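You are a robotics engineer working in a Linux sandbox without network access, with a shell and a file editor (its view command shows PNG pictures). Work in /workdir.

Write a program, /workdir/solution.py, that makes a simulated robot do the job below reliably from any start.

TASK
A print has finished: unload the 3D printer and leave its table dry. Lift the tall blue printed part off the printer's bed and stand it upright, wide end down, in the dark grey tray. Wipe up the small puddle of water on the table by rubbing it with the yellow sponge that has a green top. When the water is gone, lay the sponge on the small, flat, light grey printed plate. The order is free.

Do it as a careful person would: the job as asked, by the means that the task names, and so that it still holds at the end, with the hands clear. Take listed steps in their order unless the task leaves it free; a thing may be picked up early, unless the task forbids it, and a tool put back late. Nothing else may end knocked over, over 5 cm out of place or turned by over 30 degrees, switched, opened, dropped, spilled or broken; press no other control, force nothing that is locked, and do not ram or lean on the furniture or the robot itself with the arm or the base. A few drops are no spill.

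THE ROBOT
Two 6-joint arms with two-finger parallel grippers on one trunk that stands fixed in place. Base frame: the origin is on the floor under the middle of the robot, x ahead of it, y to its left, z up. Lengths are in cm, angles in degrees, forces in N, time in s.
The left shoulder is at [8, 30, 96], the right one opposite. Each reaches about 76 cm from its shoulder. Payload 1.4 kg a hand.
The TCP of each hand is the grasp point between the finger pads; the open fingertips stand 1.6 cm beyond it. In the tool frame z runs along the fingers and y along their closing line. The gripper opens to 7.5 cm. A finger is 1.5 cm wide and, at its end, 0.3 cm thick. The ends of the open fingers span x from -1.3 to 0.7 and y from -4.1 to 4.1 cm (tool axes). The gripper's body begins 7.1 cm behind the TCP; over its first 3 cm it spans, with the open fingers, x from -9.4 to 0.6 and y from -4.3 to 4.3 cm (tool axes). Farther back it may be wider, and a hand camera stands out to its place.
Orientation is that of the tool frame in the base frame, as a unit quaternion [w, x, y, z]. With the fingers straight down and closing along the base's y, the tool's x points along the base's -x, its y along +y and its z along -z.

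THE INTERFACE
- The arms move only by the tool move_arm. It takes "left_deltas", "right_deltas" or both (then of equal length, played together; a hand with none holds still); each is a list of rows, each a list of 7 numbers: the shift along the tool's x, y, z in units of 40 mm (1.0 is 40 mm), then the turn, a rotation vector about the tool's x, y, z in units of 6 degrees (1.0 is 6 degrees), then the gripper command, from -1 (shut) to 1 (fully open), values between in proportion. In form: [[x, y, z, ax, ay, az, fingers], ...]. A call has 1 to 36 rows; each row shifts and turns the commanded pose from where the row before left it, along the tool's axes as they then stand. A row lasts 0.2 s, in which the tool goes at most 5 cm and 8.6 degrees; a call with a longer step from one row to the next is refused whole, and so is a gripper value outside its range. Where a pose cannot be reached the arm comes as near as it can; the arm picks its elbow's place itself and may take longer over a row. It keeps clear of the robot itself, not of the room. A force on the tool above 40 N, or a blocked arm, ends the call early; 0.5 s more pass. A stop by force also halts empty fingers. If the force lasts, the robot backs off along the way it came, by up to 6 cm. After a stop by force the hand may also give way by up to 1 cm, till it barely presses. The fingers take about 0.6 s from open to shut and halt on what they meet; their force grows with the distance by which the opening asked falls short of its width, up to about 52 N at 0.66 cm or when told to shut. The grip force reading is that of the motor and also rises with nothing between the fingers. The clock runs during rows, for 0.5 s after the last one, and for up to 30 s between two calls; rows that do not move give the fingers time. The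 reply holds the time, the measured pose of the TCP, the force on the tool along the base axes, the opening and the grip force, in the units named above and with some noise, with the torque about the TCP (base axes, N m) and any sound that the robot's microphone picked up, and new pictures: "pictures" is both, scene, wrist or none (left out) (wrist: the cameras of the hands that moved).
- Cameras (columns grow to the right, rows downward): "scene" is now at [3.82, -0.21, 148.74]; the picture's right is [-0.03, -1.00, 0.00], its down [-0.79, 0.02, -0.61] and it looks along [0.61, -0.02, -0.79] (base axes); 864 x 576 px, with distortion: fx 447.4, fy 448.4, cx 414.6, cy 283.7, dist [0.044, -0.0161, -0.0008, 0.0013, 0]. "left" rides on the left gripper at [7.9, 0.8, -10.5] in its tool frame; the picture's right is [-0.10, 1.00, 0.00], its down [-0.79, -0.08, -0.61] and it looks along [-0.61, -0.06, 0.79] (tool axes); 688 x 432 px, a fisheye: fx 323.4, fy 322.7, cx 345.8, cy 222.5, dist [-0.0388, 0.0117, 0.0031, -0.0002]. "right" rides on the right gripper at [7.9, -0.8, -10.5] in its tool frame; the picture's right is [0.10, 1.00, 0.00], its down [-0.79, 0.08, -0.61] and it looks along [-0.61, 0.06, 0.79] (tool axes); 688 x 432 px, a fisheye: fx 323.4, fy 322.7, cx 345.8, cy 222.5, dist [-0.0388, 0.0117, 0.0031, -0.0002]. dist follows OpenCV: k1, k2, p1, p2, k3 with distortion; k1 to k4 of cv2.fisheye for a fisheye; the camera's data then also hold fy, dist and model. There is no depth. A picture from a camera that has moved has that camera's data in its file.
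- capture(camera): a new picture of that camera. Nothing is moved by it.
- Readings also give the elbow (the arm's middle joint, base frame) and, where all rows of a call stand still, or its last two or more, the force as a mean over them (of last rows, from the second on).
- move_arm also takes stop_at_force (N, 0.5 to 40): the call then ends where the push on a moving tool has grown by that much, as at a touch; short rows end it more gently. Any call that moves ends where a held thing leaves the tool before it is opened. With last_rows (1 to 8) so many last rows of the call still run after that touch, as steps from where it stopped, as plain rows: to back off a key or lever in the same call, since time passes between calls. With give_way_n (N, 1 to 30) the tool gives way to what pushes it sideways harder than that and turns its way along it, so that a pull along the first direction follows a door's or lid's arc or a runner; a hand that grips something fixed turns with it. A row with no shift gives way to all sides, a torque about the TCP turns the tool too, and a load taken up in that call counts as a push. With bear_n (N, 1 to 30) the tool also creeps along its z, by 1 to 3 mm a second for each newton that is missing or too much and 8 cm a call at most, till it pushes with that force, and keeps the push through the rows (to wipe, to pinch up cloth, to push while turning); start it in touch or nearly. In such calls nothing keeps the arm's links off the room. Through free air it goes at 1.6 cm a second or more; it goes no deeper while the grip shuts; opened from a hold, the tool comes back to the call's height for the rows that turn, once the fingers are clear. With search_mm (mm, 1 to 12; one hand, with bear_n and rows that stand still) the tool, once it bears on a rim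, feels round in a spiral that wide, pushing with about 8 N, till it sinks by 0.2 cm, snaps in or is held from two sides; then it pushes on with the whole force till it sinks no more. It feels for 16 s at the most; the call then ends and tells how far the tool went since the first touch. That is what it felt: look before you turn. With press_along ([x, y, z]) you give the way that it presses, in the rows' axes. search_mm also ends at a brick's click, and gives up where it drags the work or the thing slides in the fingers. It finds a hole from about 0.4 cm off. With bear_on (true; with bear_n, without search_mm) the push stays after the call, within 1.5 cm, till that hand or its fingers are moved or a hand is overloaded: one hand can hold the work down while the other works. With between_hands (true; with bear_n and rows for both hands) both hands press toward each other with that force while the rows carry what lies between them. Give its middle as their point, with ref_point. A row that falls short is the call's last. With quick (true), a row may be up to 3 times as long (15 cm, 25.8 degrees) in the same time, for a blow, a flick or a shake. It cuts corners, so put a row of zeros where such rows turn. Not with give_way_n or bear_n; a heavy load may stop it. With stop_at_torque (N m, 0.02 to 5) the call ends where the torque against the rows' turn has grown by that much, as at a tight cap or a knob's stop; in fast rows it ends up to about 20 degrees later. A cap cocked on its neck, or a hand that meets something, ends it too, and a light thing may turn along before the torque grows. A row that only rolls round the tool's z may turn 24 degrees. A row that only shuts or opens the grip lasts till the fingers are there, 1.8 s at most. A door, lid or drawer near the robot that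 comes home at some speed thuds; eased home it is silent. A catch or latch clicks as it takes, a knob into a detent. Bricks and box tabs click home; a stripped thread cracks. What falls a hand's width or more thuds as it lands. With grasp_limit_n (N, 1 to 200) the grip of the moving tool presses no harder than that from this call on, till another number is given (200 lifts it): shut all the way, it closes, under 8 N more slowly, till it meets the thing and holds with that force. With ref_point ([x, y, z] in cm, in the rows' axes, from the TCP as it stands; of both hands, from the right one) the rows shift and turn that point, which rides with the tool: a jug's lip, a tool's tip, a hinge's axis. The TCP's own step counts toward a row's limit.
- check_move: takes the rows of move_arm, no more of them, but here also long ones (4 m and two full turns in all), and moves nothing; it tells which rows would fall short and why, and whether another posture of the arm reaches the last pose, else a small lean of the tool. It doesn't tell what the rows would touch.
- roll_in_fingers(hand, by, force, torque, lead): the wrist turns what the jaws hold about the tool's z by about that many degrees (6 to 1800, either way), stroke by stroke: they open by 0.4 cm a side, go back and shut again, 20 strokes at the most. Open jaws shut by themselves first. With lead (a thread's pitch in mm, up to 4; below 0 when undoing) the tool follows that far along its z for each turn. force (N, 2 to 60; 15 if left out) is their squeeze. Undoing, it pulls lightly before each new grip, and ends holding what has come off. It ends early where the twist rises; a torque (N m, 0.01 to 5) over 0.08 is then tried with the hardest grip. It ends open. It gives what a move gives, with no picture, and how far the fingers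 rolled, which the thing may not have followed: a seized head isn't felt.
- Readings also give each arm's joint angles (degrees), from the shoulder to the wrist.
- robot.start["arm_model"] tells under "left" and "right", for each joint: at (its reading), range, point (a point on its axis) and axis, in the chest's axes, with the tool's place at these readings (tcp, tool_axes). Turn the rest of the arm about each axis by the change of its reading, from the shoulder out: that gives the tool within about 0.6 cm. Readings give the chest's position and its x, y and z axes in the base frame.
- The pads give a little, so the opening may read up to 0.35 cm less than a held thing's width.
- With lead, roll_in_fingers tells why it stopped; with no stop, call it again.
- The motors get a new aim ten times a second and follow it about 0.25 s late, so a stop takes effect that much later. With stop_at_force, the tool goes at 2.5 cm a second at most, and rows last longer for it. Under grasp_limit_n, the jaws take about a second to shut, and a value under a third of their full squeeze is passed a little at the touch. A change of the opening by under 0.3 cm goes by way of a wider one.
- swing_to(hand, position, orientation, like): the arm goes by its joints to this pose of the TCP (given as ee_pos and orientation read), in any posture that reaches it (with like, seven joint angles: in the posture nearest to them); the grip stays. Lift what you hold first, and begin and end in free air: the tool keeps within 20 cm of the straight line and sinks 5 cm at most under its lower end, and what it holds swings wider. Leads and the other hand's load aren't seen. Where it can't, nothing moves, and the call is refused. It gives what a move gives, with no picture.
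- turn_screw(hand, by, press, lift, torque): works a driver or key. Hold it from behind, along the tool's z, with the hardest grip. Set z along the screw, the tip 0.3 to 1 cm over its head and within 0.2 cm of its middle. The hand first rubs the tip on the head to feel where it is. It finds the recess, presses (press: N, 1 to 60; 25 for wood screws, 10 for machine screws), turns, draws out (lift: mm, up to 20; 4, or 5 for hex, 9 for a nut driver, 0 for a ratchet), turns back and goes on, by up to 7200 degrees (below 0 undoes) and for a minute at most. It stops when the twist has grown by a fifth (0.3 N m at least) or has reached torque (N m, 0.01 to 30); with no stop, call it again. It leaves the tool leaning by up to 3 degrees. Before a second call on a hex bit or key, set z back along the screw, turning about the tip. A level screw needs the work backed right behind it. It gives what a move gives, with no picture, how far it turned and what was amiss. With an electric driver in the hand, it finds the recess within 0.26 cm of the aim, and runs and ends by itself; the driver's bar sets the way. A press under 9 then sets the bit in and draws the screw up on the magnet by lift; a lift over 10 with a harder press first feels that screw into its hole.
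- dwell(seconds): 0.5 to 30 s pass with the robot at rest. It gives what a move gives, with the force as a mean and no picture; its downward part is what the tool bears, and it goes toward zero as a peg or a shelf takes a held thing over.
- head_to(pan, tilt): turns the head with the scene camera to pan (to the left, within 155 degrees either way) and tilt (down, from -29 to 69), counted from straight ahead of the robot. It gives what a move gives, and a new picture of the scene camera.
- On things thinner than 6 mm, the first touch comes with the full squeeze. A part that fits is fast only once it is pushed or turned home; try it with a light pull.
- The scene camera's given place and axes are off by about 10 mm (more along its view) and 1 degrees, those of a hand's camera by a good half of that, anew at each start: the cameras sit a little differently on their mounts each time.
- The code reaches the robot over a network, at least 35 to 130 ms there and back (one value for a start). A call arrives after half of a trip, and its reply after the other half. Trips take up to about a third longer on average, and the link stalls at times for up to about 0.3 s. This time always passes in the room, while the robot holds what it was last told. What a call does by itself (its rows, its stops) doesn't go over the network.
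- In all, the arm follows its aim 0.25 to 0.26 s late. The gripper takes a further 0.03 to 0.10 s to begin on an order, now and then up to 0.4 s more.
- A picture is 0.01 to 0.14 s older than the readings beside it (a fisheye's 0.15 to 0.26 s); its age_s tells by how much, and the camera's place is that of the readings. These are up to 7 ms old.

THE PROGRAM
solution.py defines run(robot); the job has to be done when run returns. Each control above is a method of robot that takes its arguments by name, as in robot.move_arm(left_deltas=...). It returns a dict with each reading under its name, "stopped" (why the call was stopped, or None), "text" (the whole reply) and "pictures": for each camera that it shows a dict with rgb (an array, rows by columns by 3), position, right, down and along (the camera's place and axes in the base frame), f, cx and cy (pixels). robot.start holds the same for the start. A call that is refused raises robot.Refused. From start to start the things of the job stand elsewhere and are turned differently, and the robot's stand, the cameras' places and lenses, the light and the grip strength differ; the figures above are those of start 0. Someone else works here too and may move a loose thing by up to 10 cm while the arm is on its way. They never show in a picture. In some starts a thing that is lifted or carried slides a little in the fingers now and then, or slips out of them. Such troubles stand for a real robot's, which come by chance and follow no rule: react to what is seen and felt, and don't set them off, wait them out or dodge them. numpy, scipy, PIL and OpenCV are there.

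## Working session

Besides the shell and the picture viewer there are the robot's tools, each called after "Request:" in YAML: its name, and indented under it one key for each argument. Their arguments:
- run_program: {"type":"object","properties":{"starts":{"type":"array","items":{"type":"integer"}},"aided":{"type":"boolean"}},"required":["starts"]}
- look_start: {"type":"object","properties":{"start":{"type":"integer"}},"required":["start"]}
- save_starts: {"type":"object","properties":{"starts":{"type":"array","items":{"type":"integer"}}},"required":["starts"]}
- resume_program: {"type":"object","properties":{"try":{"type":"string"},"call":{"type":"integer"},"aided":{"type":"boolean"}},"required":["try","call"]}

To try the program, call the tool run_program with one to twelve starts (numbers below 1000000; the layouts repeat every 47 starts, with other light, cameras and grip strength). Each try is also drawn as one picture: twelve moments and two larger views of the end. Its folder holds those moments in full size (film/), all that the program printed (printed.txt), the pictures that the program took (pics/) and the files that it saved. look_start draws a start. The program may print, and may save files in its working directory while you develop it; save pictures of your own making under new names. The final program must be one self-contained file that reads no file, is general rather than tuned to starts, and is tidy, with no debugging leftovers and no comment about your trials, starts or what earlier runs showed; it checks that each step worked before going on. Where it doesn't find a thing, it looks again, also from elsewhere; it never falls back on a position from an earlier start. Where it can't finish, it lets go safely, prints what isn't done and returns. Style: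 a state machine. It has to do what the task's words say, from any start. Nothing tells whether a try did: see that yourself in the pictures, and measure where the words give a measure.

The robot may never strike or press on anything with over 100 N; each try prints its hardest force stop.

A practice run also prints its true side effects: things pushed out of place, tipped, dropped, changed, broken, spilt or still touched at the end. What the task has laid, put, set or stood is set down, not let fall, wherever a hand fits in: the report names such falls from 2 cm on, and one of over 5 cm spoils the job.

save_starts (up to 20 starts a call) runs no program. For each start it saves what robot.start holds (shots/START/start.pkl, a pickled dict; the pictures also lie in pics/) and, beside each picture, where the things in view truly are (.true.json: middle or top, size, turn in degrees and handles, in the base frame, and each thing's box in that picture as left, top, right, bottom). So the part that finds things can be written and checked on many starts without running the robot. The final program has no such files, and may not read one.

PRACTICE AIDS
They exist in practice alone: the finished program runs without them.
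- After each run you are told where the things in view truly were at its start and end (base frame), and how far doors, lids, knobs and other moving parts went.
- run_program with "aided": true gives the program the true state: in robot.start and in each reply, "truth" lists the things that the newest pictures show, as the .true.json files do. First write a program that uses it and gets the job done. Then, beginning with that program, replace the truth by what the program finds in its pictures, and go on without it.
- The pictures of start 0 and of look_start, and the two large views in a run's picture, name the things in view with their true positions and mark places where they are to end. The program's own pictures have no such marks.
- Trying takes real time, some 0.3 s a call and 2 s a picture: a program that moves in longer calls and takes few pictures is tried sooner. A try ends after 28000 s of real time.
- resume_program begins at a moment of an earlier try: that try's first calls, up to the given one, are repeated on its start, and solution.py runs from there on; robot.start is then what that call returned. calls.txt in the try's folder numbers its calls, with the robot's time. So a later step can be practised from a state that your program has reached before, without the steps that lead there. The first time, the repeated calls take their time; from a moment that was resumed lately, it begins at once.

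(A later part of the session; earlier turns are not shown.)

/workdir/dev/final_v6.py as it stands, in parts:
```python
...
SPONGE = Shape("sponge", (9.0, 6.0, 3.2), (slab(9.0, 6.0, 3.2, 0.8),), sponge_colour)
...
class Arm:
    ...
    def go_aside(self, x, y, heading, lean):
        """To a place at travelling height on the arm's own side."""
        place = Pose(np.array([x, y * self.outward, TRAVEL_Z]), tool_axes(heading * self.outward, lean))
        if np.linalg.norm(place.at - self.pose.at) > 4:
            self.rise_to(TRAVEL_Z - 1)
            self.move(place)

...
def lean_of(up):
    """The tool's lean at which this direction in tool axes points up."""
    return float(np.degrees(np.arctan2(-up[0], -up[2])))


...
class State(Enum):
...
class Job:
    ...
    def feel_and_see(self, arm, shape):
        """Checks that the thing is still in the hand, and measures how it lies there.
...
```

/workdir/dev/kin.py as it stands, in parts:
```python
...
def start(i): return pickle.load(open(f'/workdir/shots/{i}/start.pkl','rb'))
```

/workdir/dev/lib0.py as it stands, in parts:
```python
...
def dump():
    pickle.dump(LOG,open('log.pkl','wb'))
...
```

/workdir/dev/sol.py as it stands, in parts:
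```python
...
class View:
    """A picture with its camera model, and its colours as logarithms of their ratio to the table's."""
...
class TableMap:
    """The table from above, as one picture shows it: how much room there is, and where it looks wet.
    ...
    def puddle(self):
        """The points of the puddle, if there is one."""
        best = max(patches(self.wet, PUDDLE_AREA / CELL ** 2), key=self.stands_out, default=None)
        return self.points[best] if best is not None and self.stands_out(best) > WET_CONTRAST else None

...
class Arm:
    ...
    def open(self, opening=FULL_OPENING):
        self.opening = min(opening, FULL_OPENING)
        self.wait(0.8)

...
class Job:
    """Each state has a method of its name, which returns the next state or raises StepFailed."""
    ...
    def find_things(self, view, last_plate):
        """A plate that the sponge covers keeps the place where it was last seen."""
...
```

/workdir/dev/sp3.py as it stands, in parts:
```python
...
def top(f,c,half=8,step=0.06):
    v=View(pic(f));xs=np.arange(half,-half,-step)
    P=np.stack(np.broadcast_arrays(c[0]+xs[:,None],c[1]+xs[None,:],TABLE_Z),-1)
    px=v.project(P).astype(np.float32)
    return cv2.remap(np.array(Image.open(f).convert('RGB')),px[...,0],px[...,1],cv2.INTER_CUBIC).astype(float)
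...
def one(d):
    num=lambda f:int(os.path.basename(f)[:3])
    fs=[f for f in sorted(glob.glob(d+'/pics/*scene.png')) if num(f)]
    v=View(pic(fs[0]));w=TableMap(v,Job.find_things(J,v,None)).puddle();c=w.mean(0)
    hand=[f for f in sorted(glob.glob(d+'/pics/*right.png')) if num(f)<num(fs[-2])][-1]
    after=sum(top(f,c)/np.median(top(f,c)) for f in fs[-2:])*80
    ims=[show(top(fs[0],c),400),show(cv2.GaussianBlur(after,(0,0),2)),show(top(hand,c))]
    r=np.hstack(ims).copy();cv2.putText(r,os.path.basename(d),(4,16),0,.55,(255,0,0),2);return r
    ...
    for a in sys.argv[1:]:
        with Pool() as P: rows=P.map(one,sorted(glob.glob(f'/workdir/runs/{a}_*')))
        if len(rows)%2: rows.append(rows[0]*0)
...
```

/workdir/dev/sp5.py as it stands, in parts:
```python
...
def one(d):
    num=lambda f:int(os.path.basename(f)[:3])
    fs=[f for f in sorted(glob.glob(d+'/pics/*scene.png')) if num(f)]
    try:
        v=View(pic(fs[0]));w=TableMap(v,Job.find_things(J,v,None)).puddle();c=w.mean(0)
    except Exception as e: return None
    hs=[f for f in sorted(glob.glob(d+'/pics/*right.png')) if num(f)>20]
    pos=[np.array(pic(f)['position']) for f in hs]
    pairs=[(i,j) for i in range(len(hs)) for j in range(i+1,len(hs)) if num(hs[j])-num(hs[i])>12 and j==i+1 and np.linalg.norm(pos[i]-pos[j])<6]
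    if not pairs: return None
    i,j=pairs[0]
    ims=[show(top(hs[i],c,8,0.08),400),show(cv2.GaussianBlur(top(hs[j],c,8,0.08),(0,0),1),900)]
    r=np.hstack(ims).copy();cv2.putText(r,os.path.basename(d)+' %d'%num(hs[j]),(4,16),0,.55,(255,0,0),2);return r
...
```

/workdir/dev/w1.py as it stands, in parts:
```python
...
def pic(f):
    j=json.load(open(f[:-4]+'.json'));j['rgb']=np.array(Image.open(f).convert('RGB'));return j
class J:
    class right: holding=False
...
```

View /workdir/dev/z3.jpg

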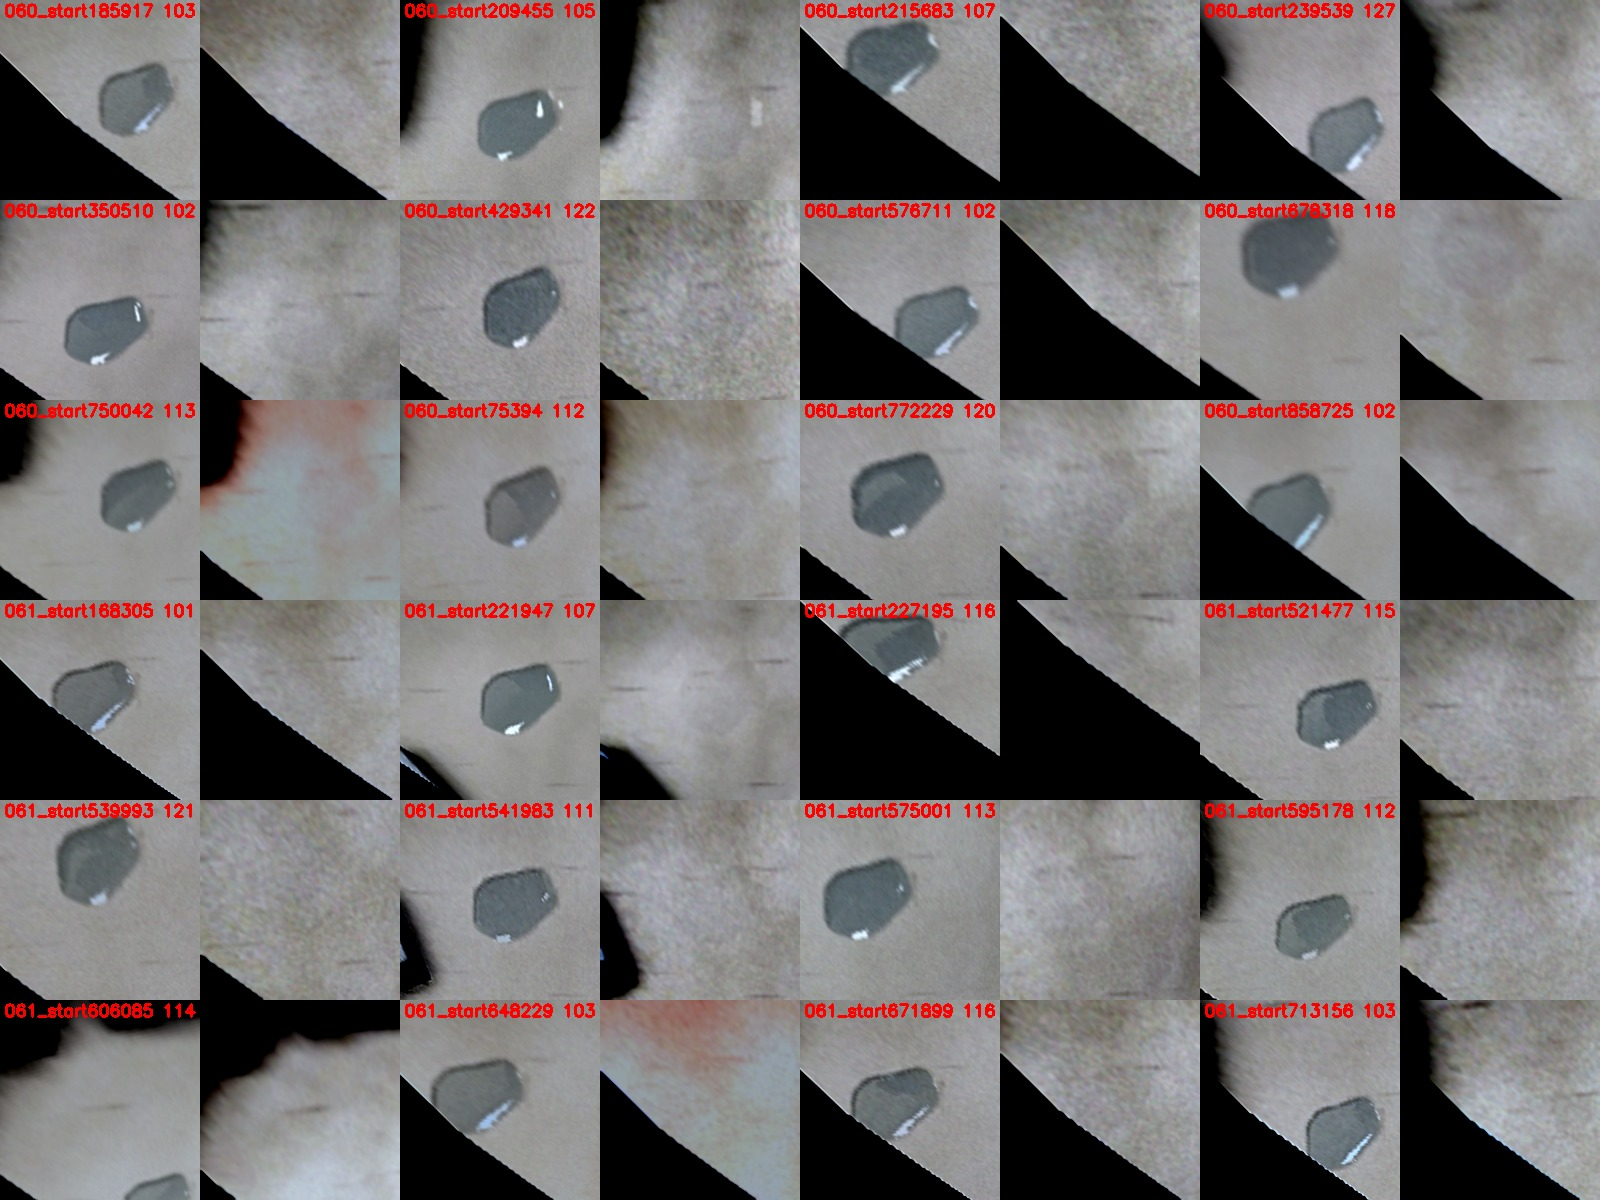

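```bash
cd /workdir/dev && cat > zz.py <<'E'
from sp3 import *
rows=[]
for s in ('060_*209455','060_*350510','061_*221947','060_*678318','060_*772229'):
    d=glob.glob('/workdir/runs/'+s)[0]
    num=lambda f:int(os.path.basename(f)[:3])
    T={int(l.split()[0]):float(l.split()[1]) for l in open(d+'/calls.txt') if l.split()[0].isdigit()}
    fs=[f for f in sorted(glob.glob(d+'/pics/*scene.png')) if num(f)]
    v=View(pic(fs[0]));w=TableMap(v,Job.find_things(J,v,None)).puddle();c=w.mean(0)
    hs=[f for f in sorted(glob.glob(d+'/pics/*right.png')) if num(f)>20]
    pos=[np.array(pic(f)['position']) for f in hs]
    i=[i for i in range(len(hs)-1) if num(hs[i+1])-num(hs[i])>12 and np.linalg.norm(pos[i]-pos[i+1])<6][0]
    al=[hs[i],hs[i+1],fs[0],fs[-2],fs[-1]]
    ims=[]
    for k,f in enumerate(al):
        a=top(f,c,10,0.0625)
        g=cv2.GaussianBlur(a,(0,0),3.0).mean(2)
        m=np.median(g[g>30])
        a=np.clip((g/m-1)*(400 if k in (0,2) else 1800)+140,0,255).astype('uint8')
        a=np.dstack([a]*3).copy()
        cv2.putText(a,s[5:]+' '+os.path.basename(f)[:-4],(4,16),0,.55,(255,0,0),2);ims.append(a)
    rows.append(np.hstack(ims))
Image.fromarray(np.vstack(rows)).save('z2.jpg',quality=92)
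E
python3 zz.py
```

```text
(no output)
```

View /workdir/dev/z2.jpg

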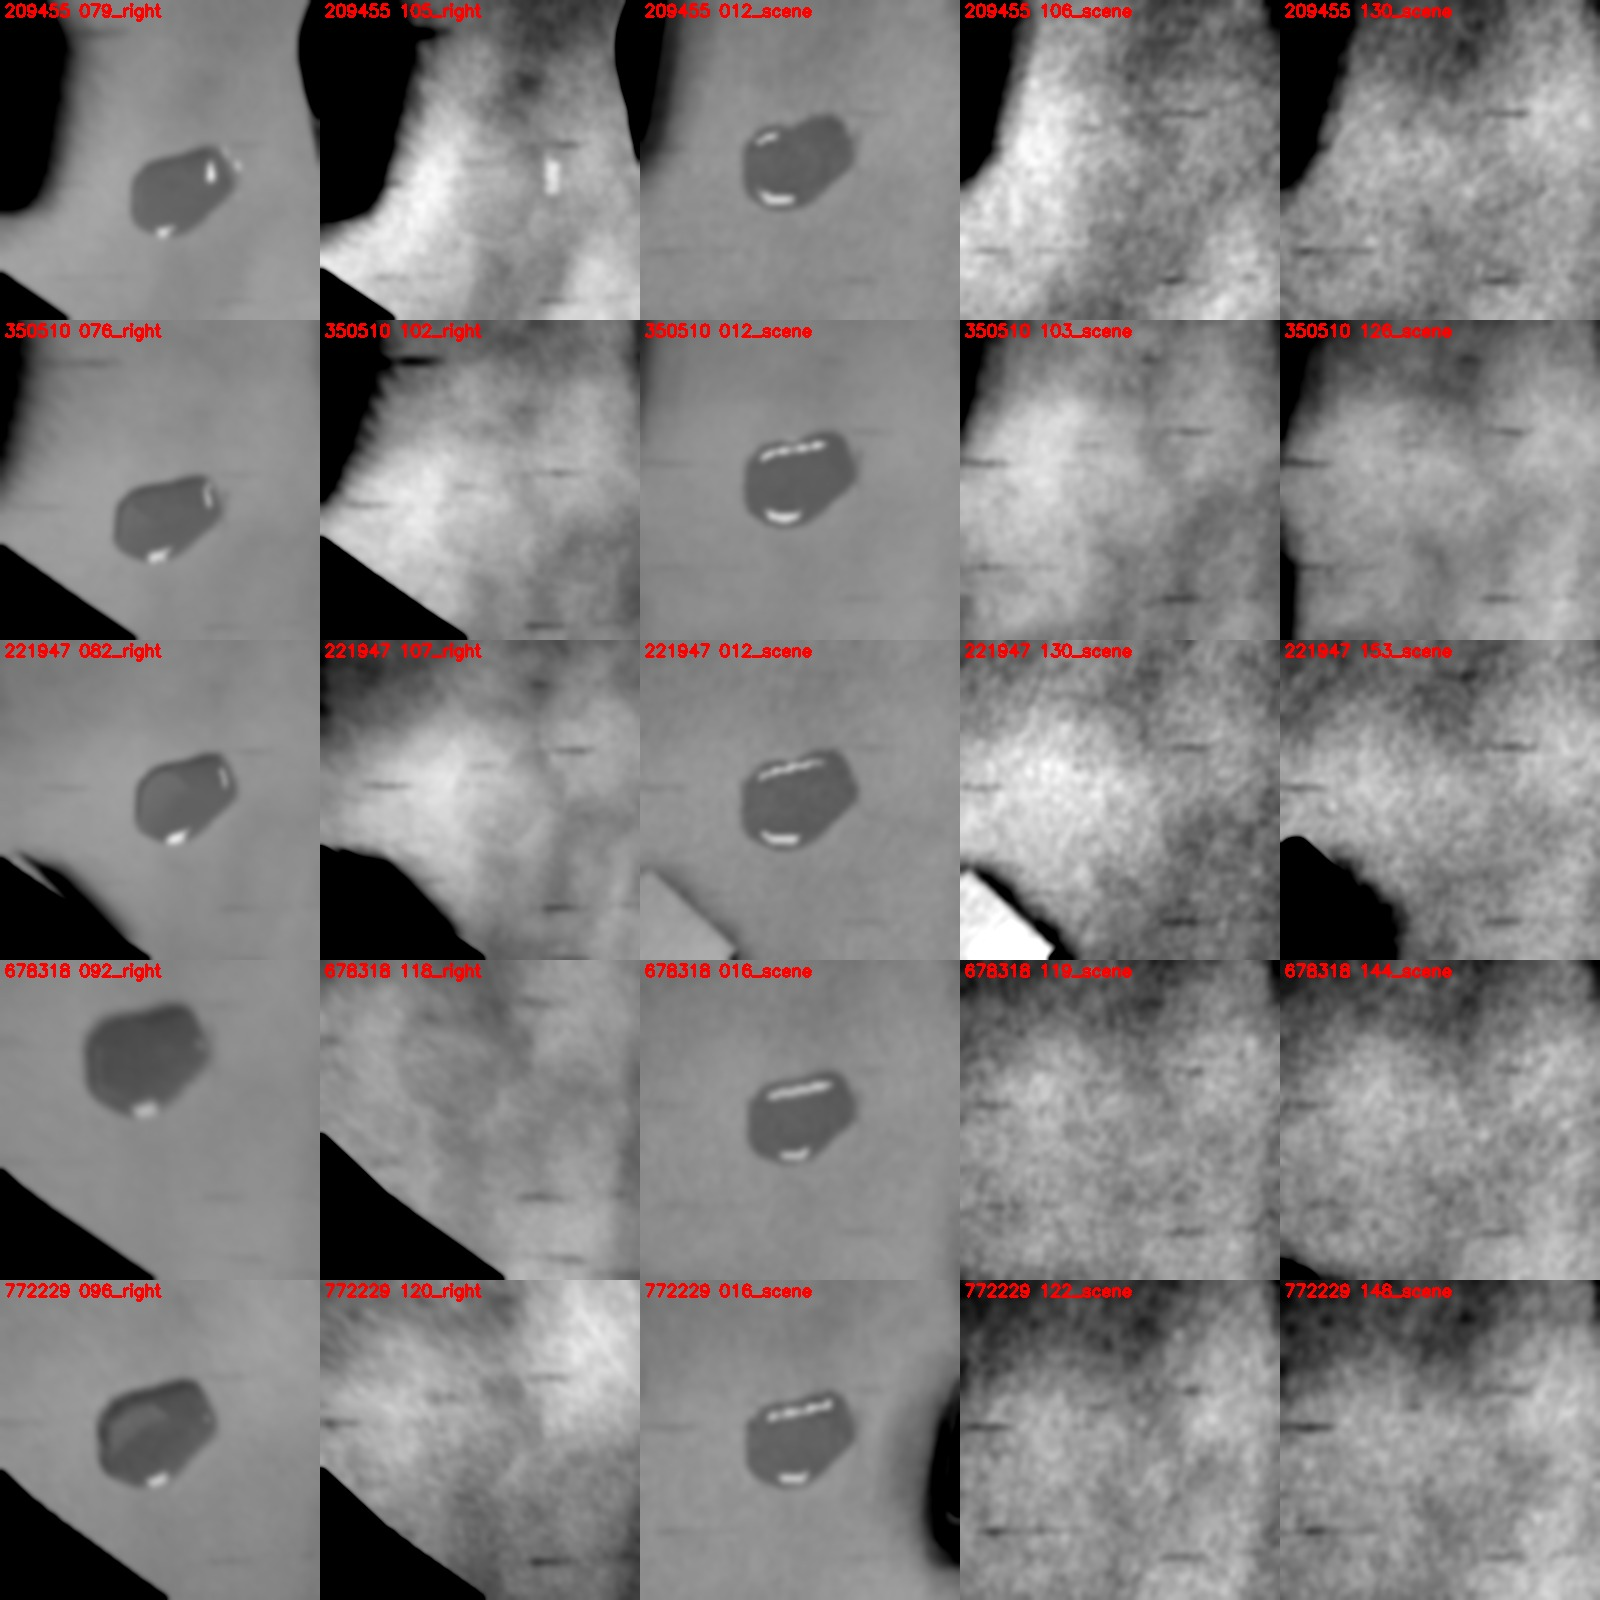

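```bash
cd /workdir && cmp solution.py dev/final_v6.py && head -3 runs/060_start209455/calls.txt && sed -n 103,112p runs/060_start209455/calls.txt && cat runs/060_start209455/pics/105_right.json && cat > solution.py <<'E'
def run(robot):
    print(robot.start["right_ee_pos"], list(robot.start["pictures"]))
    for _ in range(3):
        reply = robot.capture(camera="right")
        print(reply["pictures"]["right"]["position"])
E
```

```text
1 0.8 s move_arm
2 2.2 s move_arm
3 2.9 s move_arm
103 165.4 s move_arm
104 166.2 s move_arm
105 167.2 s move_arm
106 171.1 s move_arm
107 172.2 s head_to
{"position": [31.17, -39.64, 107.6], "right": [0.1781, 0.9826, -0.0523], "down": [0.3574, -0.015, 0.9338], "along": [0.9169, -0.185, -0.3539], "f": 323.4, "cx": 345.8, "cy": 222.5, "fy": 322.7, "dist": [-0.0388, 0.0117, 0.0031, -0.0002], "model": "fisheye", "age_s": 0.233}
```

Request:
resume_program:
  try: "060_start209455"
  call: 106

```text
start 209455: the program ran to its end; ended at 171 s after 3 calls; force stops 0; side effects: none; picture: runs/062_start209455/film.png
truly, at the start (base frame, cm): blue printed part middle [76.0, 18.9, 105.8], turned -90.0 degrees; finished parts tray middle [59.2, -5.7, 91.4], turned 81.0 degrees; sponge middle [41.0, -48.4, 91.6]; grey printed plate middle [43.1, -3.8, 90.7], turned 166.0 degrees; pliers middle [42.2, 54.9, 90.8], turned -90.0 degrees; hex key middle [60.0, 29.0, 90.2], turned -78.0 degrees; printed test cube middle [63.5, 46.0, 91.0], turned 21.0 degrees; printed gear middle [60.0, 55.0, 90.8], turned -90.0 degrees; scrap tub middle [63.0, -42.0, 93.5], turned -90.0 degrees; bed cleaner spray middle [62.0, -69.0, 101.2], turned 60.0 degrees; bed cleaner spray trigger middle [60.5, -71.7, 108.0], turned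 to -0.0 degrees (shut 0.0, open 20.0)
truly, at the end (base frame, cm): blue printed part middle [59.4, -3.8, 97.3], turned -113.0 degrees; finished parts tray middle [59.2, -5.7, 91.4], turned 81.0 degrees; sponge middle [43.0, -3.7, 93.0]; grey printed plate middle [43.1, -3.8, 90.7], turned 166.0 degrees; pliers middle [42.2, 54.9, 90.8], turned -90.0 degrees; printed gear middle [60.0, 55.0, 90.8], turned -90.0 degrees; failed print middle [59.1, 72.2, 91.3], turned -16.0 degrees; bed cleaner spray trigger middle [60.5, -71.7, 108.0], turned to -0.0 degrees (shut 0.0, open 20.0); bed cleaner spray middle [62.0, -69.0, 101.2], turned 60.0 degrees
truly, parts that move: bed cleaner spray trigger turns from 0 (shut) to 20 (open) degrees: -0 at the start, -0 to -0 on the way, -0 at the end; print bed slides from 0 (shut) to 170 (open) mm: 170 at the start, 170 to 170 on the way, 170 at the end; head cable chain slides from 0 (shut) to 55 (open) mm: 0 at the start, 0 to 0 on the way, 0 at the end; print key slides from 0 (shut) to 3 (open) mm: -0 at the start, -0 to -0 on the way, -0 at the end; heat key slides from 0 (shut) to 3 (open) mm: -0 at the start, -0 to -0 on the way, -0 at the end; printer gantry slides from 0 (shut) to 168 (open) mm: 0 at the start, 0 to 0.1 on the way, 0.1 at the end; bed key slides from 0 (shut) to 3 (open) mm: -0 at the start, -0 to -0 on the way, -0 at the end; bed cable chain slides from 0 (shut) to 85 (open) mm: 85 at the start, 85 to 85 on the way, 85 at the end
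[20.95, -55.82, 103.33] []
[ 14.65 -46.56 110.44]
[ 14.65 -46.57 110.44]
[ 14.65 -46.57 110.44]
```

```bash
cd /workdir; cat solution.py | head -8; wc -l dev/final_v6.py; cmp dev/final_v6.py runs/061_start606085/solution.py && echo "backup = version run in 061"; sed -n 78,88p runs/060_start209455/calls.txt
```

```text
def run(robot):
    print(robot.start["right_ee_pos"], list(robot.start["pictures"]))
    for _ in range(3):
        reply = robot.capture(camera="right")
        print(reply["pictures"]["right"]["position"])
1654 dev/final_v6.py
backup = version run in 061
78 117.8 s move_arm
79 125.5 s move_arm
80 133.3 s move_arm
81 136.4 s move_arm
82 137.8 s move_arm
83 138.9 s move_arm
84 140.5 s move_arm
85 141.3 s move_arm
86 142.4 s head_to
87 148.2 s move_arm
88 149.0 s move_arm
```

Request:
resume_program:
  try: "060_start209455"
  call: 85

```text
start 209455: the program ran to its end; ended at 141 s after 3 calls; force stops 0; side effects: sponge is still touched; picture: runs/063_start209455/film.png
truly, at the start (base frame, cm): blue printed part middle [76.0, 18.9, 105.8], turned -90.0 degrees; finished parts tray middle [59.2, -5.7, 91.4], turned 81.0 degrees; sponge middle [41.0, -48.4, 91.6]; grey printed plate middle [43.1, -3.8, 90.7], turned 166.0 degrees; pliers middle [42.2, 54.9, 90.8], turned -90.0 degrees; hex key middle [60.0, 29.0, 90.2], turned -78.0 degrees; printed test cube middle [63.5, 46.0, 91.0], turned 21.0 degrees; printed gear middle [60.0, 55.0, 90.8], turned -90.0 degrees; scrap tub middle [63.0, -42.0, 93.5], turned -90.0 degrees; bed cleaner spray middle [62.0, -69.0, 101.2], turned 60.0 degrees; bed cleaner spray trigger middle [60.5, -71.7, 108.0], turned to -0.0 degrees (shut 0.0, open 20.0)
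truly, at the end (base frame, cm): blue printed part middle [59.4, -3.8, 97.3], turned -113.0 degrees; finished parts tray middle [59.2, -5.7, 91.4], turned 81.0 degrees; sponge middle [43.5, -42.1, 101.4]; grey printed plate middle [43.1, -3.8, 90.7], turned 166.0 degrees; scrap tub middle [63.0, -42.0, 93.5], turned -90.0 degrees; pliers middle [42.2, 54.9, 90.8], turned -90.0 degrees; bed cleaner spray middle [62.0, -69.0, 101.2], turned 60.0 degrees; bed cleaner spray trigger middle [60.5, -71.7, 108.0], turned to -0.0 degrees (shut 0.0, open 20.0); bench scale tare button middle [74.9, -30.5, 91.9], slid to -0.0 (shut 0.0, open 0.2); sanding block middle [80.0, -40.5, 91.5], turned -6.0 degrees; printed gear middle [60.0, 55.0, 90.8], turned -90.0 degrees; feed key middle [70.4, -9.3, 103.0], slid to -0.0 (shut 0.0, open 0.3); failed print middle [59.1, 72.2, 91.3], turned -16.0 degrees; home key middle [70.4, -9.3, 99.9], slid to -0.0 (shut 0.0, open 0.3); stop key middle [70.4, -9.3, 106.1], slid to -0.0 (shut 0.0, open 0.3)
truly, parts that move: bed cleaner spray trigger turns from 0 (shut) to 20 (open) degrees: -0 at the start, -0 to -0 on the way, -0 at the end; print bed slides from 0 (shut) to 170 (open) mm: 170 at the start, 170 to 170 on the way, 170 at the end; head cable chain slides from 0 (shut) to 55 (open) mm: 0 at the start, 0 to 0 on the way, 0 at the end; print key slides from 0 (shut) to 3 (open) mm: -0 at the start, -0 to -0 on the way, -0 at the end; heat key slides from 0 (shut) to 3 (open) mm: -0 at the start, -0 to -0 on the way, -0 at the end; printer gantry slides from 0 (shut) to 168 (open) mm: 0 at the start, 0 to 0.1 on the way, 0.1 at the end; bed key slides from 0 (shut) to 3 (open) mm: -0 at the start, -0 to -0 on the way, -0 at the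 end; bed cable chain slides from 0 (shut) to 85 (open) mm: 85 at the start, 85 to 85 on the way, 85 at the end
[43.25, -42.12, 102.78] ['right']
[ 31.19 -39.67 107.61]
[ 31.19 -39.67 107.61]
[ 31.19 -39.67 107.61]
```

```bash
cd /workdir && cp dev/final_v6.py solution.py && cmp solution.py runs/061_start606085/solution.py && echo restored; ls runs/063_start209455/pics; cd dev && cat > zz.py <<'E'
from sp3 import *
c=np.array([52.18,-24.84,90.])
al=['/workdir/runs/060_start209455/pics/079_right.png','/workdir/runs/060_start209455/pics/105_right.png']+sorted(glob.glob('/workdir/runs/063_start209455/pics/*right.png'))
ims=[]
for k,f in enumerate(al):
    g=cv2.GaussianBlur(top(f,c,10,0.05),(0,0),3.0).mean(2);m=np.median(g[g>30])
    a=np.dstack([np.clip((g/m-1)*(400 if k==0 else 1800)+140,0,255).astype('uint8')]*3).copy()
    cv2.putText(a,f.split('/')[3][:3]+' '+os.path.basename(f)[:-4],(4,16),0,.55,(255,0,0),2);ims.append(a)
while len(ims)%3: ims.append(ims[0]*0)
Image.fromarray(np.vstack([np.hstack(ims[i:i+3]) for i in range(0,len(ims),3)])).save('z2.jpg',quality=92)
E
python3 zz.py
```

```text
restored
107_right.json
107_right.png
108_right.json
108_right.png
109_right.json
109_right.png
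110_right.json
110_right.png
```

View /workdir/dev/z2.jpg

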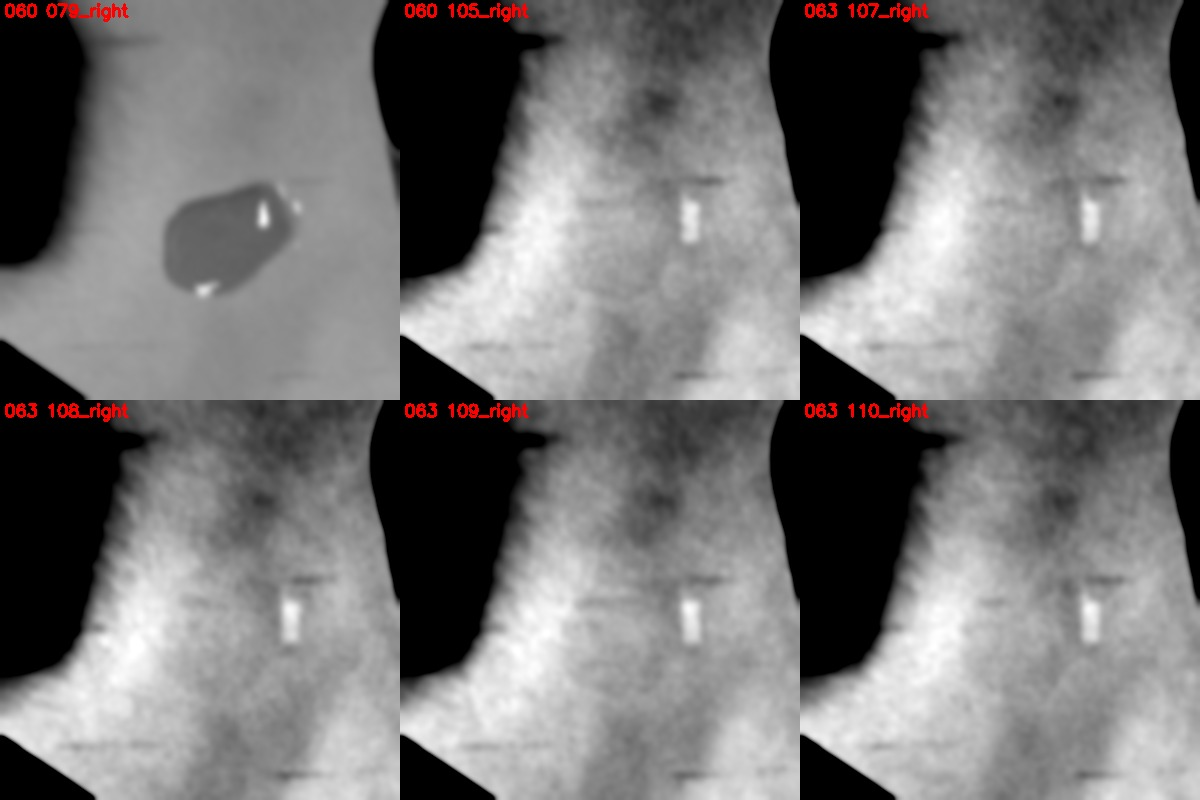

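```bash
cd /workdir && sed -n 1184,1340p solution.py; sed -n 767,873p solution.py
```

```text
class Job:
    """Each state has a method of its name, which returns the next state or raises StepFailed."""

    def __init__(self, robot):
        self.robot = robot
        self.left, self.right = self.arms = Arm(robot, "left"), Arm(robot, "right")
        self.head = Head(robot, self.arms)
        self.visits = Counter()
        self.things = {}            # shape -> pose, as last seen
        self.sponge_view = None     # the picture in which the sponge was last seen
        self.obstacle = None        # the tall part's last known pose, which the right arm keeps clear of
        self.printer_front = FREE_TABLE_END - 10.0      # x of its keys and bed, until the part on the bed shows it
        self.target = None          # the part's pose as the hand that goes for it has measured it
        self.origin = None          # where that hand has gripped the part, till the part is clear of that place
        self.held = None            # the pose in tool axes of what is being carried
        self.puddle = None          # where the water was first seen
        self.viewpoint = 0          # which of the views showed it; the water is checked from there
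        self.table = None           # the last map of the table from that viewpoint
        self.water = None           # the points that are wet on that map
        self.cramped = None         # those of them that lay close to a thing when they were wiped
        self.undone = ["nothing has been done"]

    def run(self):
        state = State.PREPARE
        while state is not State.FINISHED:
            self.visits[state] += 1
            try:
                state = getattr(self, state.name.lower())()
            except (StepFailed, self.robot.Refused) as trouble:
                print(f"{state.name} failed: {trouble}")
                state = State.RECOVER if self.visits[State.RECOVER] < SETBACKS + 2 * ATTEMPTS else State.FINISHED
        print("Not done: " + "; ".join(self.undone) + "." if self.undone else "The job is done.")

    def may_try(self, state):
        return self.visits[state] < ATTEMPTS and self.visits[State.RECOVER] < SETBACKS

    @property
    def fallen(self):
        return PART in self.things and self.things[PART].tilt > 45

    # -------- seeing and checking

    def views(self):
        """Pictures of the table: from the head, turned this way and that, then from the left hand."""
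        for angles in HEAD_ANGLES:
            view = self.head.look(angles)
            self.head.hide_arms(view)
            yield view
        for lookout in LOOKOUTS:
            yield self.left.look_from(*lookout)

    def look_round(self, wanted):
        """Finds the things and the water; looks again from elsewhere while something wanted is missing.

        The faintest specks count only while the sponge is in the hand; those that outlast the wipes are grain.
        """
        contrast = SPECK_CONTRAST * ((1.0 if self.right.holding else 1.5) + 0.2 * self.visits[State.WIPE])
        plate, self.things = self.things.get(PLATE), {}
        for count, view in enumerate(self.views()):
            found = self.find_things(view, plate)
            if SPONGE not in self.things:
                self.sponge_view = view
            self.things = {**found, **self.things}
            self.obstacle = self.things.get(PART, self.obstacle)
            table = TableMap(view, found)
            puddle = table.puddle() if self.puddle is None else None
            if puddle is not None:
                self.puddle, self.viewpoint = puddle.mean(axis=0), count
            if count == self.viewpoint:
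                self.table = table
                self.water = None if self.puddle is None else table.drops(self.puddle, contrast)
            if self.puddle is not None and count >= self.viewpoint and all(shape in self.things for shape in wanted):
                return

    def find_things(self, view, last_plate):
        """A plate that the sponge covers keeps the place where it was last seen."""
        part = find_part(view)
        sponge = None if self.right.holding else find_sponge(view)
        for shape, pose in ((PART, part), (SPONGE, sponge)):
            if pose:
                view.hide(view.silhouette(shape.pieces, pose), 2)
        tray, plate = find_flat(view, TRAY), find_flat(view, PLATE)
        covered = sponge and last_plate and flat_distance(sponge.at, last_plate.at) < 8
        if covered and not (plate and flat_distance(plate.at, last_plate.at) < FARTHEST_MOVE):
            plate = last_plate
        if sponge and plate and flat_distance(sponge.at, plate.at) < 5:
            middle = sponge.place(SPONGE.middle)
            sponge = sponge.shifted(view.on_level(view.project(middle), middle[2] + PLATE.size[2]) - middle)
        return {shape: pose for shape, pose in zip((PART, SPONGE, TRAY, PLATE), (part, sponge, tray, plate)) if pose}

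    def feel_and_see(self, arm, shape):
        """Checks that the thing is still in the hand, and measures how it lies there.

        Returns the picture, and whether it showed the thing clearly.
        """
        if not arm.holding:
            raise StepFailed(f"the {shape.name} is not in the hand")
        view = arm.look()
        pose = measure_held(view, shape, arm.pose, self.held, view.silhouette([np.vstack(arm.fingers())], arm.pose))
        if pose:
            self.held = arm.pose.inverse() @ pose
        return view, pose is not None

    def sponge_follows(self):
        """Whether the sponge keeps its place in the right hand's picture while the hand draws back."""
        arm = self.right
        before = SPONGE.colour(arm.look()) > 0.5
        arm.shift(-4 * towards(arm.heading_to(arm.pose.at)), speed=SLOW)
        after = SPONGE.colour(arm.look()) > 0.5
        return (before & after).sum() > max(0.55 * (before | after).sum(), 4000)

    def leave(self, arm):
        """Takes a hand away from what it has let go. A sponge that has caught on a finger is lowered again."""
        place = arm.pose
        for _ in range(3):
            arm.withdraw()
            if arm is self.left or not self.sponge_follows():
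                return
            print("The sponge has caught on a finger.")
            arm.reach(place, SLOW, 0.4)
        raise StepFailed("the sponge does not come off the finger")

    # -------- states

    def prepare(self):
        for arm in self.arms:
            arm.calibrate()
        return State.SURVEY

    def survey(self):
        """With the hands out of the way, sees what is left to do."""
        for arm in self.arms:
            arm.go_aside(21, 56, 60, 20)
        self.look_round((PART, TRAY, SPONGE, PLATE))
        part, tray, sponge, plate = (self.things.get(shape) for shape in (PART, TRAY, SPONGE, PLATE))
        standing = part and tray and not on_bed(part) and rests_on(part, tray, TRAY, 2.5)
        laid = sponge and plate and rests_on(sponge, plate, PLATE, 1.5)
        checks = {"the blue part does not stand in the tray": standing,
                  "the water was not found": self.puddle is not None,
                  "the table is still wet": self.water is None,
                  "the sponge does not lie on the plate": laid}
        self.undone = [fault for fault, good in checks.items() if not good]
        if part and on_bed(part):
            self.printer_front = part.at[0] - PRINTER_FRONT
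        if part and tray and not (standing or self.fallen) and self.may_try(State.APPROACH_PART):
            return State.APPROACH_PART
        if self.fallen and tray and self.may_try(State.PICK_UP_PART):
            if plan_pick_up(self.left, self.things, self.printer_front):
                return State.PICK_UP_PART
            print("The blue part has fallen over where the hand cannot get at it.")
        to_wipe = self.water is not None and self.may_try(State.WIPE)
        if sponge and (to_wipe or (plate and not laid)):
            step = State.TIP_SPONGE if sponge.tilt > 45 else State.GRASP_SPONGE
            if self.may_try(step):
                return step
        return State.FINISHED

    def play(self, steps, **options):
        grip = 2 * self.opening / FULL_OPENING - 1
        rows = [[*map(float, step[:3] / ROW_SHIFT), *map(float, step[3:] / ROW_TURN), grip] for step in steps]
        for first in range(0, len(rows), ROWS_PER_CALL):
            reply = self.robot.move_arm(**{f"{self.side}_deltas": rows[first:first + ROWS_PER_CALL]}, **options)
            self.read(reply)
            if reply["stopped"]:
                if "force" in reply["stopped"] and self.spare_reach(self.pose) < NEARLY_STRAIGHT:
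                    self.length -= 0.3      # from now on the arm stays more bent
                raise StepFailed(f"the {self.side} arm stopped: {reply['stopped']}")
        return reply

    def wait(self, seconds, **options):
        return self.play(np.zeros((round(seconds / ROW_TIME), 6)), **options)

    def move(self, *poses, speed=FAST):
        """Goes through the poses, as far as they are in reach. A nearly straight arm is given time to come to rest."""
        poses, steps = [self.within_reach(pose) for pose in poses], []
        for here, there in zip((self.pose, *poses), poses):
            shift, spin = there.at - here.at, rotvec(here.axes.T @ there.axes)
            count = int(max(np.linalg.norm(shift), np.linalg.norm(spin) / 2.2) / (speed * ROW_TIME)) + 1
            steps += [np.r_[shift @ here.axes @ turn(spin * k / count), spin] / count for k in range(count)]
        self.play(steps)
        if self.spare_reach(self.pose) < NEARLY_STRAIGHT:
            self.wait(1.2)

    def shift(self, *ways, speed=STEADY):
        self.move(*(self.pose.shifted(by) for by in np.cumsum(ways, axis=0)), speed=speed)

    def error(self, pose):
        """How far the tool is from a pose, with six degrees counted as 1 cm."""
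        return max(np.linalg.norm(pose.at - self.pose.at), np.linalg.norm(rotvec(pose.axes.T @ self.pose.axes)) / 6)

    def reach(self, pose, speed=STEADY, tolerance=0.35):
        """Moves to a pose and takes out what the joints' sag leaves."""
        self.move(pose, speed=speed)
        pose = self.within_reach(pose)
        for _ in range(3):
            if self.error(pose) < tolerance:
                break
            self.move(pose, speed=min(speed, SLOW))
        if self.error(pose) > tolerance + 1.5:
            raise StepFailed(f"the {self.side} hand did not get to its place")

    def rise_to(self, z):
        if self.pose.at[2] < z - 1:
            self.shift(UP * (z - self.pose.at[2]))

    def go_aside(self, x, y, heading, lean):
        """To a place at travelling height on the arm's own side."""
        place = Pose(np.array([x, y * self.outward, TRAVEL_Z]), tool_axes(heading * self.outward, lean))
        if np.linalg.norm(place.at - self.pose.at) > 4:
            self.rise_to(TRAVEL_Z - 1)
            self.move(place)

    def withdraw(self):
        """Takes the open fingers off a thing: straight up if they point down, else back, lifting a low camera."""
        ahead = towards(self.heading)
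        if self.pose.axes[2, 2] < -0.6:
            self.shift(5 * UP)
        else:
            rise = 3 * UP if self.pose.at[2] < BED_Z + 7 else 0 * UP
            self.shift(rise - 3 * ahead, rise - 8 * ahead)
            self.go_aside(34, 33, 0, 40)

    def touch_down(self, goal):
        """Sinks in short steps till the hand stays behind them; returns how far above the goal that is.

        A longer first step takes up the joints' friction, which would feel like a touch.
        """
        self.reach(goal.shifted(HOVER * UP), SLOW, 0.6)
        self.shift(-HOVER / 2 * UP, speed=SLOW)
        heights = [self.pose.at[2]]
        while self.holding and len(heights) < 20 and heights[-1] > goal.at[2] - 3.0:
            self.shift(-SINK_STEP * UP, speed=SLOW)
            heights.append(self.pose.at[2])
            lags = [steps * SINK_STEP - (heights[-1 - steps] - heights[-1]) for steps in range(min(len(heights), 5))]
            if max(lags) > (0.75 if heights[-1] < goal.at[2] + 1.2 else 1.3):
                return heights[-1] - goal.at[2]
        raise StepFailed(f"the {self.side} hand did not feel its load touch down")

    def shut(self, force):
        self.opening = 0
        self.wait(1.6, grasp_limit_n=force)

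    def open(self, opening=FULL_OPENING):
        self.opening = min(opening, FULL_OPENING)
        self.wait(0.8)

    def let_go(self):
        """Opens by stages, so that the thing settles between the fingers."""
        self.open(self.width + 1.0)
        self.open()

    def look(self):
        view = View(self.wait(ROW_TIME, pictures="wrist")["pictures"][self.side], self.camera_correction)
        view.hide(view.silhouette(self.fingers(), self.pose), 5)
        return view

    def look_from(self, x, y, heading):
        """A picture of the table from the raised hand, which then goes back."""
        start = self.pose
        self.move(Pose(np.array([x, y, LOOKOUT_Z]), tool_axes(heading, 35)))
        view = self.look()
        self.move(start)
        return view
```

```bash
cd /workdir && cp dev/final_v6.py solution.py && cat >> solution.py <<'E'


import pickle


class Probe(Job):
    shots = []

    def snap(self, label):
        arm = self.right
        pics = [self.robot.capture(camera="right")["pictures"]["right"] for _ in range(4)]
        mean = np.mean([p["rgb"] for p in pics], axis=0).astype(np.float32)
        self.shots.append((label, {**pics[0], "rgb": mean}, self.puddle))
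        pickle.dump(self.shots, open("shots.pkl", "wb"))

    def check_water(self):
        arm, n = self.right, self.visits[State.WIPE]
        if n == 0:
            state = Job.check_water(self)
            self.first, self.spot = (self.table, self.water), arm.pose
            self.snap("before")
            return state
        arm.go_aside(43, 42, 15, lean_of(self.held.axes[:, 2]))
        self.feel_and_see(arm, SPONGE)
        self.snap(f"wipe {n}")
        if n == 1:
            for k in (1, 2):
                self.robot.dwell(seconds=30)
                self.snap(f"wipe 1 + {30 * k} s")
        if n < 3:
            self.table, self.water = self.first
            return State.WIPE
        return State.FINISHED


def run(robot):
    Probe.shots = []
    Probe(robot).run()
E
tail -50 solution.py | head -12
```

```text
        else:
            arm, goal = self.right, plan_put_down(self.right, self.held, self.table, self.obstacle)
        arm.rise_to(goal.at[2] + HOVER)
        arm.move(goal.shifted(HOVER * UP), speed=STEADY)
        arm.touch_down(goal)
        arm.let_go()
        self.leave(arm)
        return State.SURVEY


def run(robot):
    Job(robot).run()
```

Request:
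run_program:
  starts: [209455,350510,678318]

```text
start 209455: the program ran to its end; ended at 291 s after 160 calls; force stops 0; side effects: sponge is still touched; picture: runs/064_start209455/film.png
truly, at the start (base frame, cm): blue printed part middle [76.0, 18.9, 105.8], turned -90.0 degrees; finished parts tray middle [59.2, -5.7, 91.4], turned 81.0 degrees; sponge middle [41.0, -48.4, 91.6]; grey printed plate middle [43.1, -3.8, 90.7], turned 166.0 degrees; pliers middle [42.2, 54.9, 90.8], turned -90.0 degrees; hex key middle [60.0, 29.0, 90.2], turned -78.0 degrees; printed test cube middle [63.5, 46.0, 91.0], turned 21.0 degrees; printed gear middle [60.0, 55.0, 90.8], turned -90.0 degrees; scrap tub middle [63.0, -42.0, 93.5], turned -90.0 degrees; bed cleaner spray middle [62.0, -69.0, 101.2], turned 60.0 degrees; bed cleaner spray trigger middle [60.5, -71.7, 108.0], turned to -0.0 degrees (shut 0.0, open 20.0)
truly, at the end (base frame, cm): blue printed part middle [59.4, -3.9, 97.3], turned -112.0 degrees; finished parts tray middle [59.2, -5.7, 91.4], turned 81.0 degrees; sponge middle [43.4, -42.0, 101.6]; grey printed plate middle [43.1, -3.8, 90.7], turned 166.0 degrees; scrap tub middle [63.0, -42.0, 93.5], turned -90.0 degrees; pliers middle [42.2, 54.9, 90.8], turned -90.0 degrees; bed cleaner spray middle [62.0, -69.0, 101.2], turned 60.0 degrees; bed cleaner spray trigger middle [60.5, -71.7, 108.0], turned to -0.0 degrees (shut 0.0, open 20.0); bench scale tare button middle [74.9, -30.5, 91.9], slid to -0.0 (shut 0.0, open 0.2); sanding block middle [80.0, -40.5, 91.5], turned -6.0 degrees; printed gear middle [60.0, 55.0, 90.8], turned -90.0 degrees; feed key middle [70.4, -9.3, 103.0], slid to -0.0 (shut 0.0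, open 0.3); home key middle [70.4, -9.3, 99.9], slid to -0.0 (shut 0.0, open 0.3); stop key middle [70.4, -9.3, 106.1], slid to -0.0 (shut 0.0, open 0.3); failed print middle [59.1, 72.2, 91.3], turned -16.0 degrees
truly, parts that move: bed cleaner spray trigger turns from 0 (shut) to 20 (open) degrees: -0 at the start, -0 to -0 on the way, -0 at the end; print bed slides from 0 (shut) to 170 (open) mm: 170 at the start, 170 to 170 on the way, 170 at the end; head cable chain slides from 0 (shut) to 55 (open) mm: 0 at the start, 0 to 0 on the way, 0 at the end; print key slides from 0 (shut) to 3 (open) mm: -0 at the start, -0 to -0 on the way, -0 at the end; heat key slides from 0 (shut) to 3 (open) mm: -0 at the start, -0 to -0 on the way, -0 at the end; printer gantry slides from 0 (shut) to 168 (open) mm: 0 at the start, 0 to 0.2 on the way, 0.2 at the end; bed key slides from 0 (shut) to 3 (open) mm: -0 at the start, -0 to -0 on the way, -0 at the end; bed cable chain slides from 0 (shut) to 85 (open) mm: 85 at the start, 85 to 85 on the way, 85 at the end
Not done: the table is still wet; the sponge does not lie on the plate.

start 350510: the program ran to its end; ended at 279 s after 146 calls; force stops 0; side effects: sponge is still touched; picture: runs/064_start350510/film.png
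truly, at the start (base frame, cm): blue printed part middle [76.0, 23.9, 105.8], turned -90.0 degrees; finished parts tray middle [61.1, 1.3, 91.4], turned 83.0 degrees; sponge middle [40.0, -43.9, 91.6]; grey printed plate middle [43.7, -2.7, 90.7], turned -78.0 degrees; hex key middle [60.0, 34.0, 90.2], turned -78.0 degrees; pliers middle [42.2, 59.9, 90.8], turned -90.0 degrees; printed test cube middle [63.5, 51.0, 91.0], turned 21.0 degrees; scrap tub middle [63.0, -37.0, 93.5], turned -90.0 degrees; bed cleaner spray trigger middle [60.5, -66.7, 108.0], turned to -0.0 degrees (shut 0.0, open 20.0); bed cleaner spray middle [62.0, -64.0, 101.2], turned 60.0 degrees; printed gear middle [60.0, 60.0, 90.8], turned -90.0 degrees
truly, at the end (base frame, cm): blue printed part middle [61.7, 1.8, 97.3], turned -118.0 degrees; finished parts tray middle [61.1, 1.3, 91.4], turned 83.0 degrees; sponge middle [43.5, -42.6, 102.2]; grey printed plate middle [43.7, -2.7, 90.7], turned -78.0 degrees; scrap tub middle [63.0, -37.0, 93.5], turned -90.0 degrees; pliers middle [42.2, 59.9, 90.8], turned -90.0 degrees; bed cleaner spray middle [62.0, -64.0, 101.2], turned 60.0 degrees; bed cleaner spray trigger middle [60.5, -66.7, 108.0], turned to -0.0 degrees (shut 0.0, open 20.0); bench scale tare button middle [74.9, -25.5, 91.9], slid to -0.0 (shut 0.0, open 0.2); sanding block middle [80.0, -35.5, 91.5], turned -6.0 degrees; printed gear middle [60.0, 60.0, 90.8], turned -90.0 degrees; printed test cube middle [63.5, 51.0, 91.0], turned 21.0 degrees
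truly, parts that move: bed cleaner spray trigger turns from 0 (shut) to 20 (open) degrees: -0 at the start, -0 to -0 on the way, -0 at the end; print bed slides from 0 (shut) to 170 (open) mm: 170 at the start, 170 to 170 on the way, 170 at the end; head cable chain slides from 0 (shut) to 55 (open) mm: 0 at the start, 0 to 0 on the way, 0 at the end; print key slides from 0 (shut) to 3 (open) mm: -0 at the start, -0 to -0 on the way, -0 at the end; heat key slides from 0 (shut) to 3 (open) mm: -0 at the start, -0 to -0 on the way, -0 at the end; printer gantry slides from 0 (shut) to 168 (open) mm: 0 at the start, 0 to 0.1 on the way, 0.1 at the end; bed key slides from 0 (shut) to 3 (open) mm: -0 at the start, -0 to -0 on the way, -0 at the end; bed cable chain slides from 0 (shut) to 85 (open) mm: 85 at the start, 85 to 85 on the way, 85 at the end
Not done: the table is still wet; the sponge does not lie on the plate.

start 678318: the program ran to its end; ended at 304 s after 166 calls; force stops 0; side effects: sponge is still touched; picture: runs/064_start678318/film.png
truly, at the start (base frame, cm): blue printed part middle [81.0, 28.9, 105.8], turned -90.0 degrees; finished parts tray middle [65.8, 14.5, 91.4], turned 103.0 degrees; sponge middle [45.3, -30.8, 91.6]; grey printed plate middle [42.0, -0.9, 90.7], turned -112.0 degrees; hex key middle [65.0, 39.0, 90.2], turned -78.0 degrees; scrap tub middle [68.0, -32.0, 93.5], turned -90.0 degrees; pliers middle [47.2, 64.9, 90.8], turned -90.0 degrees
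truly, at the end (base frame, cm): blue printed part middle [65.3, 14.6, 97.3], turned -90.0 degrees; finished parts tray middle [65.8, 14.5, 91.4], turned 103.0 degrees; sponge middle [43.3, -41.9, 101.0]; grey printed plate middle [42.0, -0.9, 90.7], turned -112.0 degrees; scrap tub middle [68.0, -32.0, 93.5], turned -90.0 degrees; pliers middle [47.2, 64.9, 90.8], turned -90.0 degrees; bed cleaner spray middle [67.0, -59.0, 101.2], turned 60.0 degrees; bench scale tare button middle [79.9, -20.5, 91.9], slid to -0.0 (shut 0.0, open 0.2); sanding block middle [85.0, -30.5, 91.5], turned -6.0 degrees
truly, parts that move: bed cleaner spray trigger turns from 0 (shut) to 20 (open) degrees: -0 at the start, -0 to -0 on the way, -0 at the end; print bed slides from 0 (shut) to 170 (open) mm: 170 at the start, 170 to 170 on the way, 170 at the end; head cable chain slides from 0 (shut) to 55 (open) mm: 0 at the start, 0 to 0 on the way, 0 at the end; print key slides from 0 (shut) to 3 (open) mm: -0 at the start, -0 to -0 on the way, -0 at the end; heat key slides from 0 (shut) to 3 (open) mm: -0 at the start, -0 to -0 on the way, -0 at the end; bed key slides from 0 (shut) to 3 (open) mm: -0 at the start, -0 to -0 on the way, -0 at the end; printer power switch turns from -14 (shut) to 14 (open) degrees: 14 at the start, 14 to 14 on the way, 14 at the end; printer gantry slides from 0 (shut) to 168 (open) mm: 0 at the start, 0 to 0.1 on the way, 0.1 at the end
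Not done: the table is still wet; the sponge does not lie on the plate.
```

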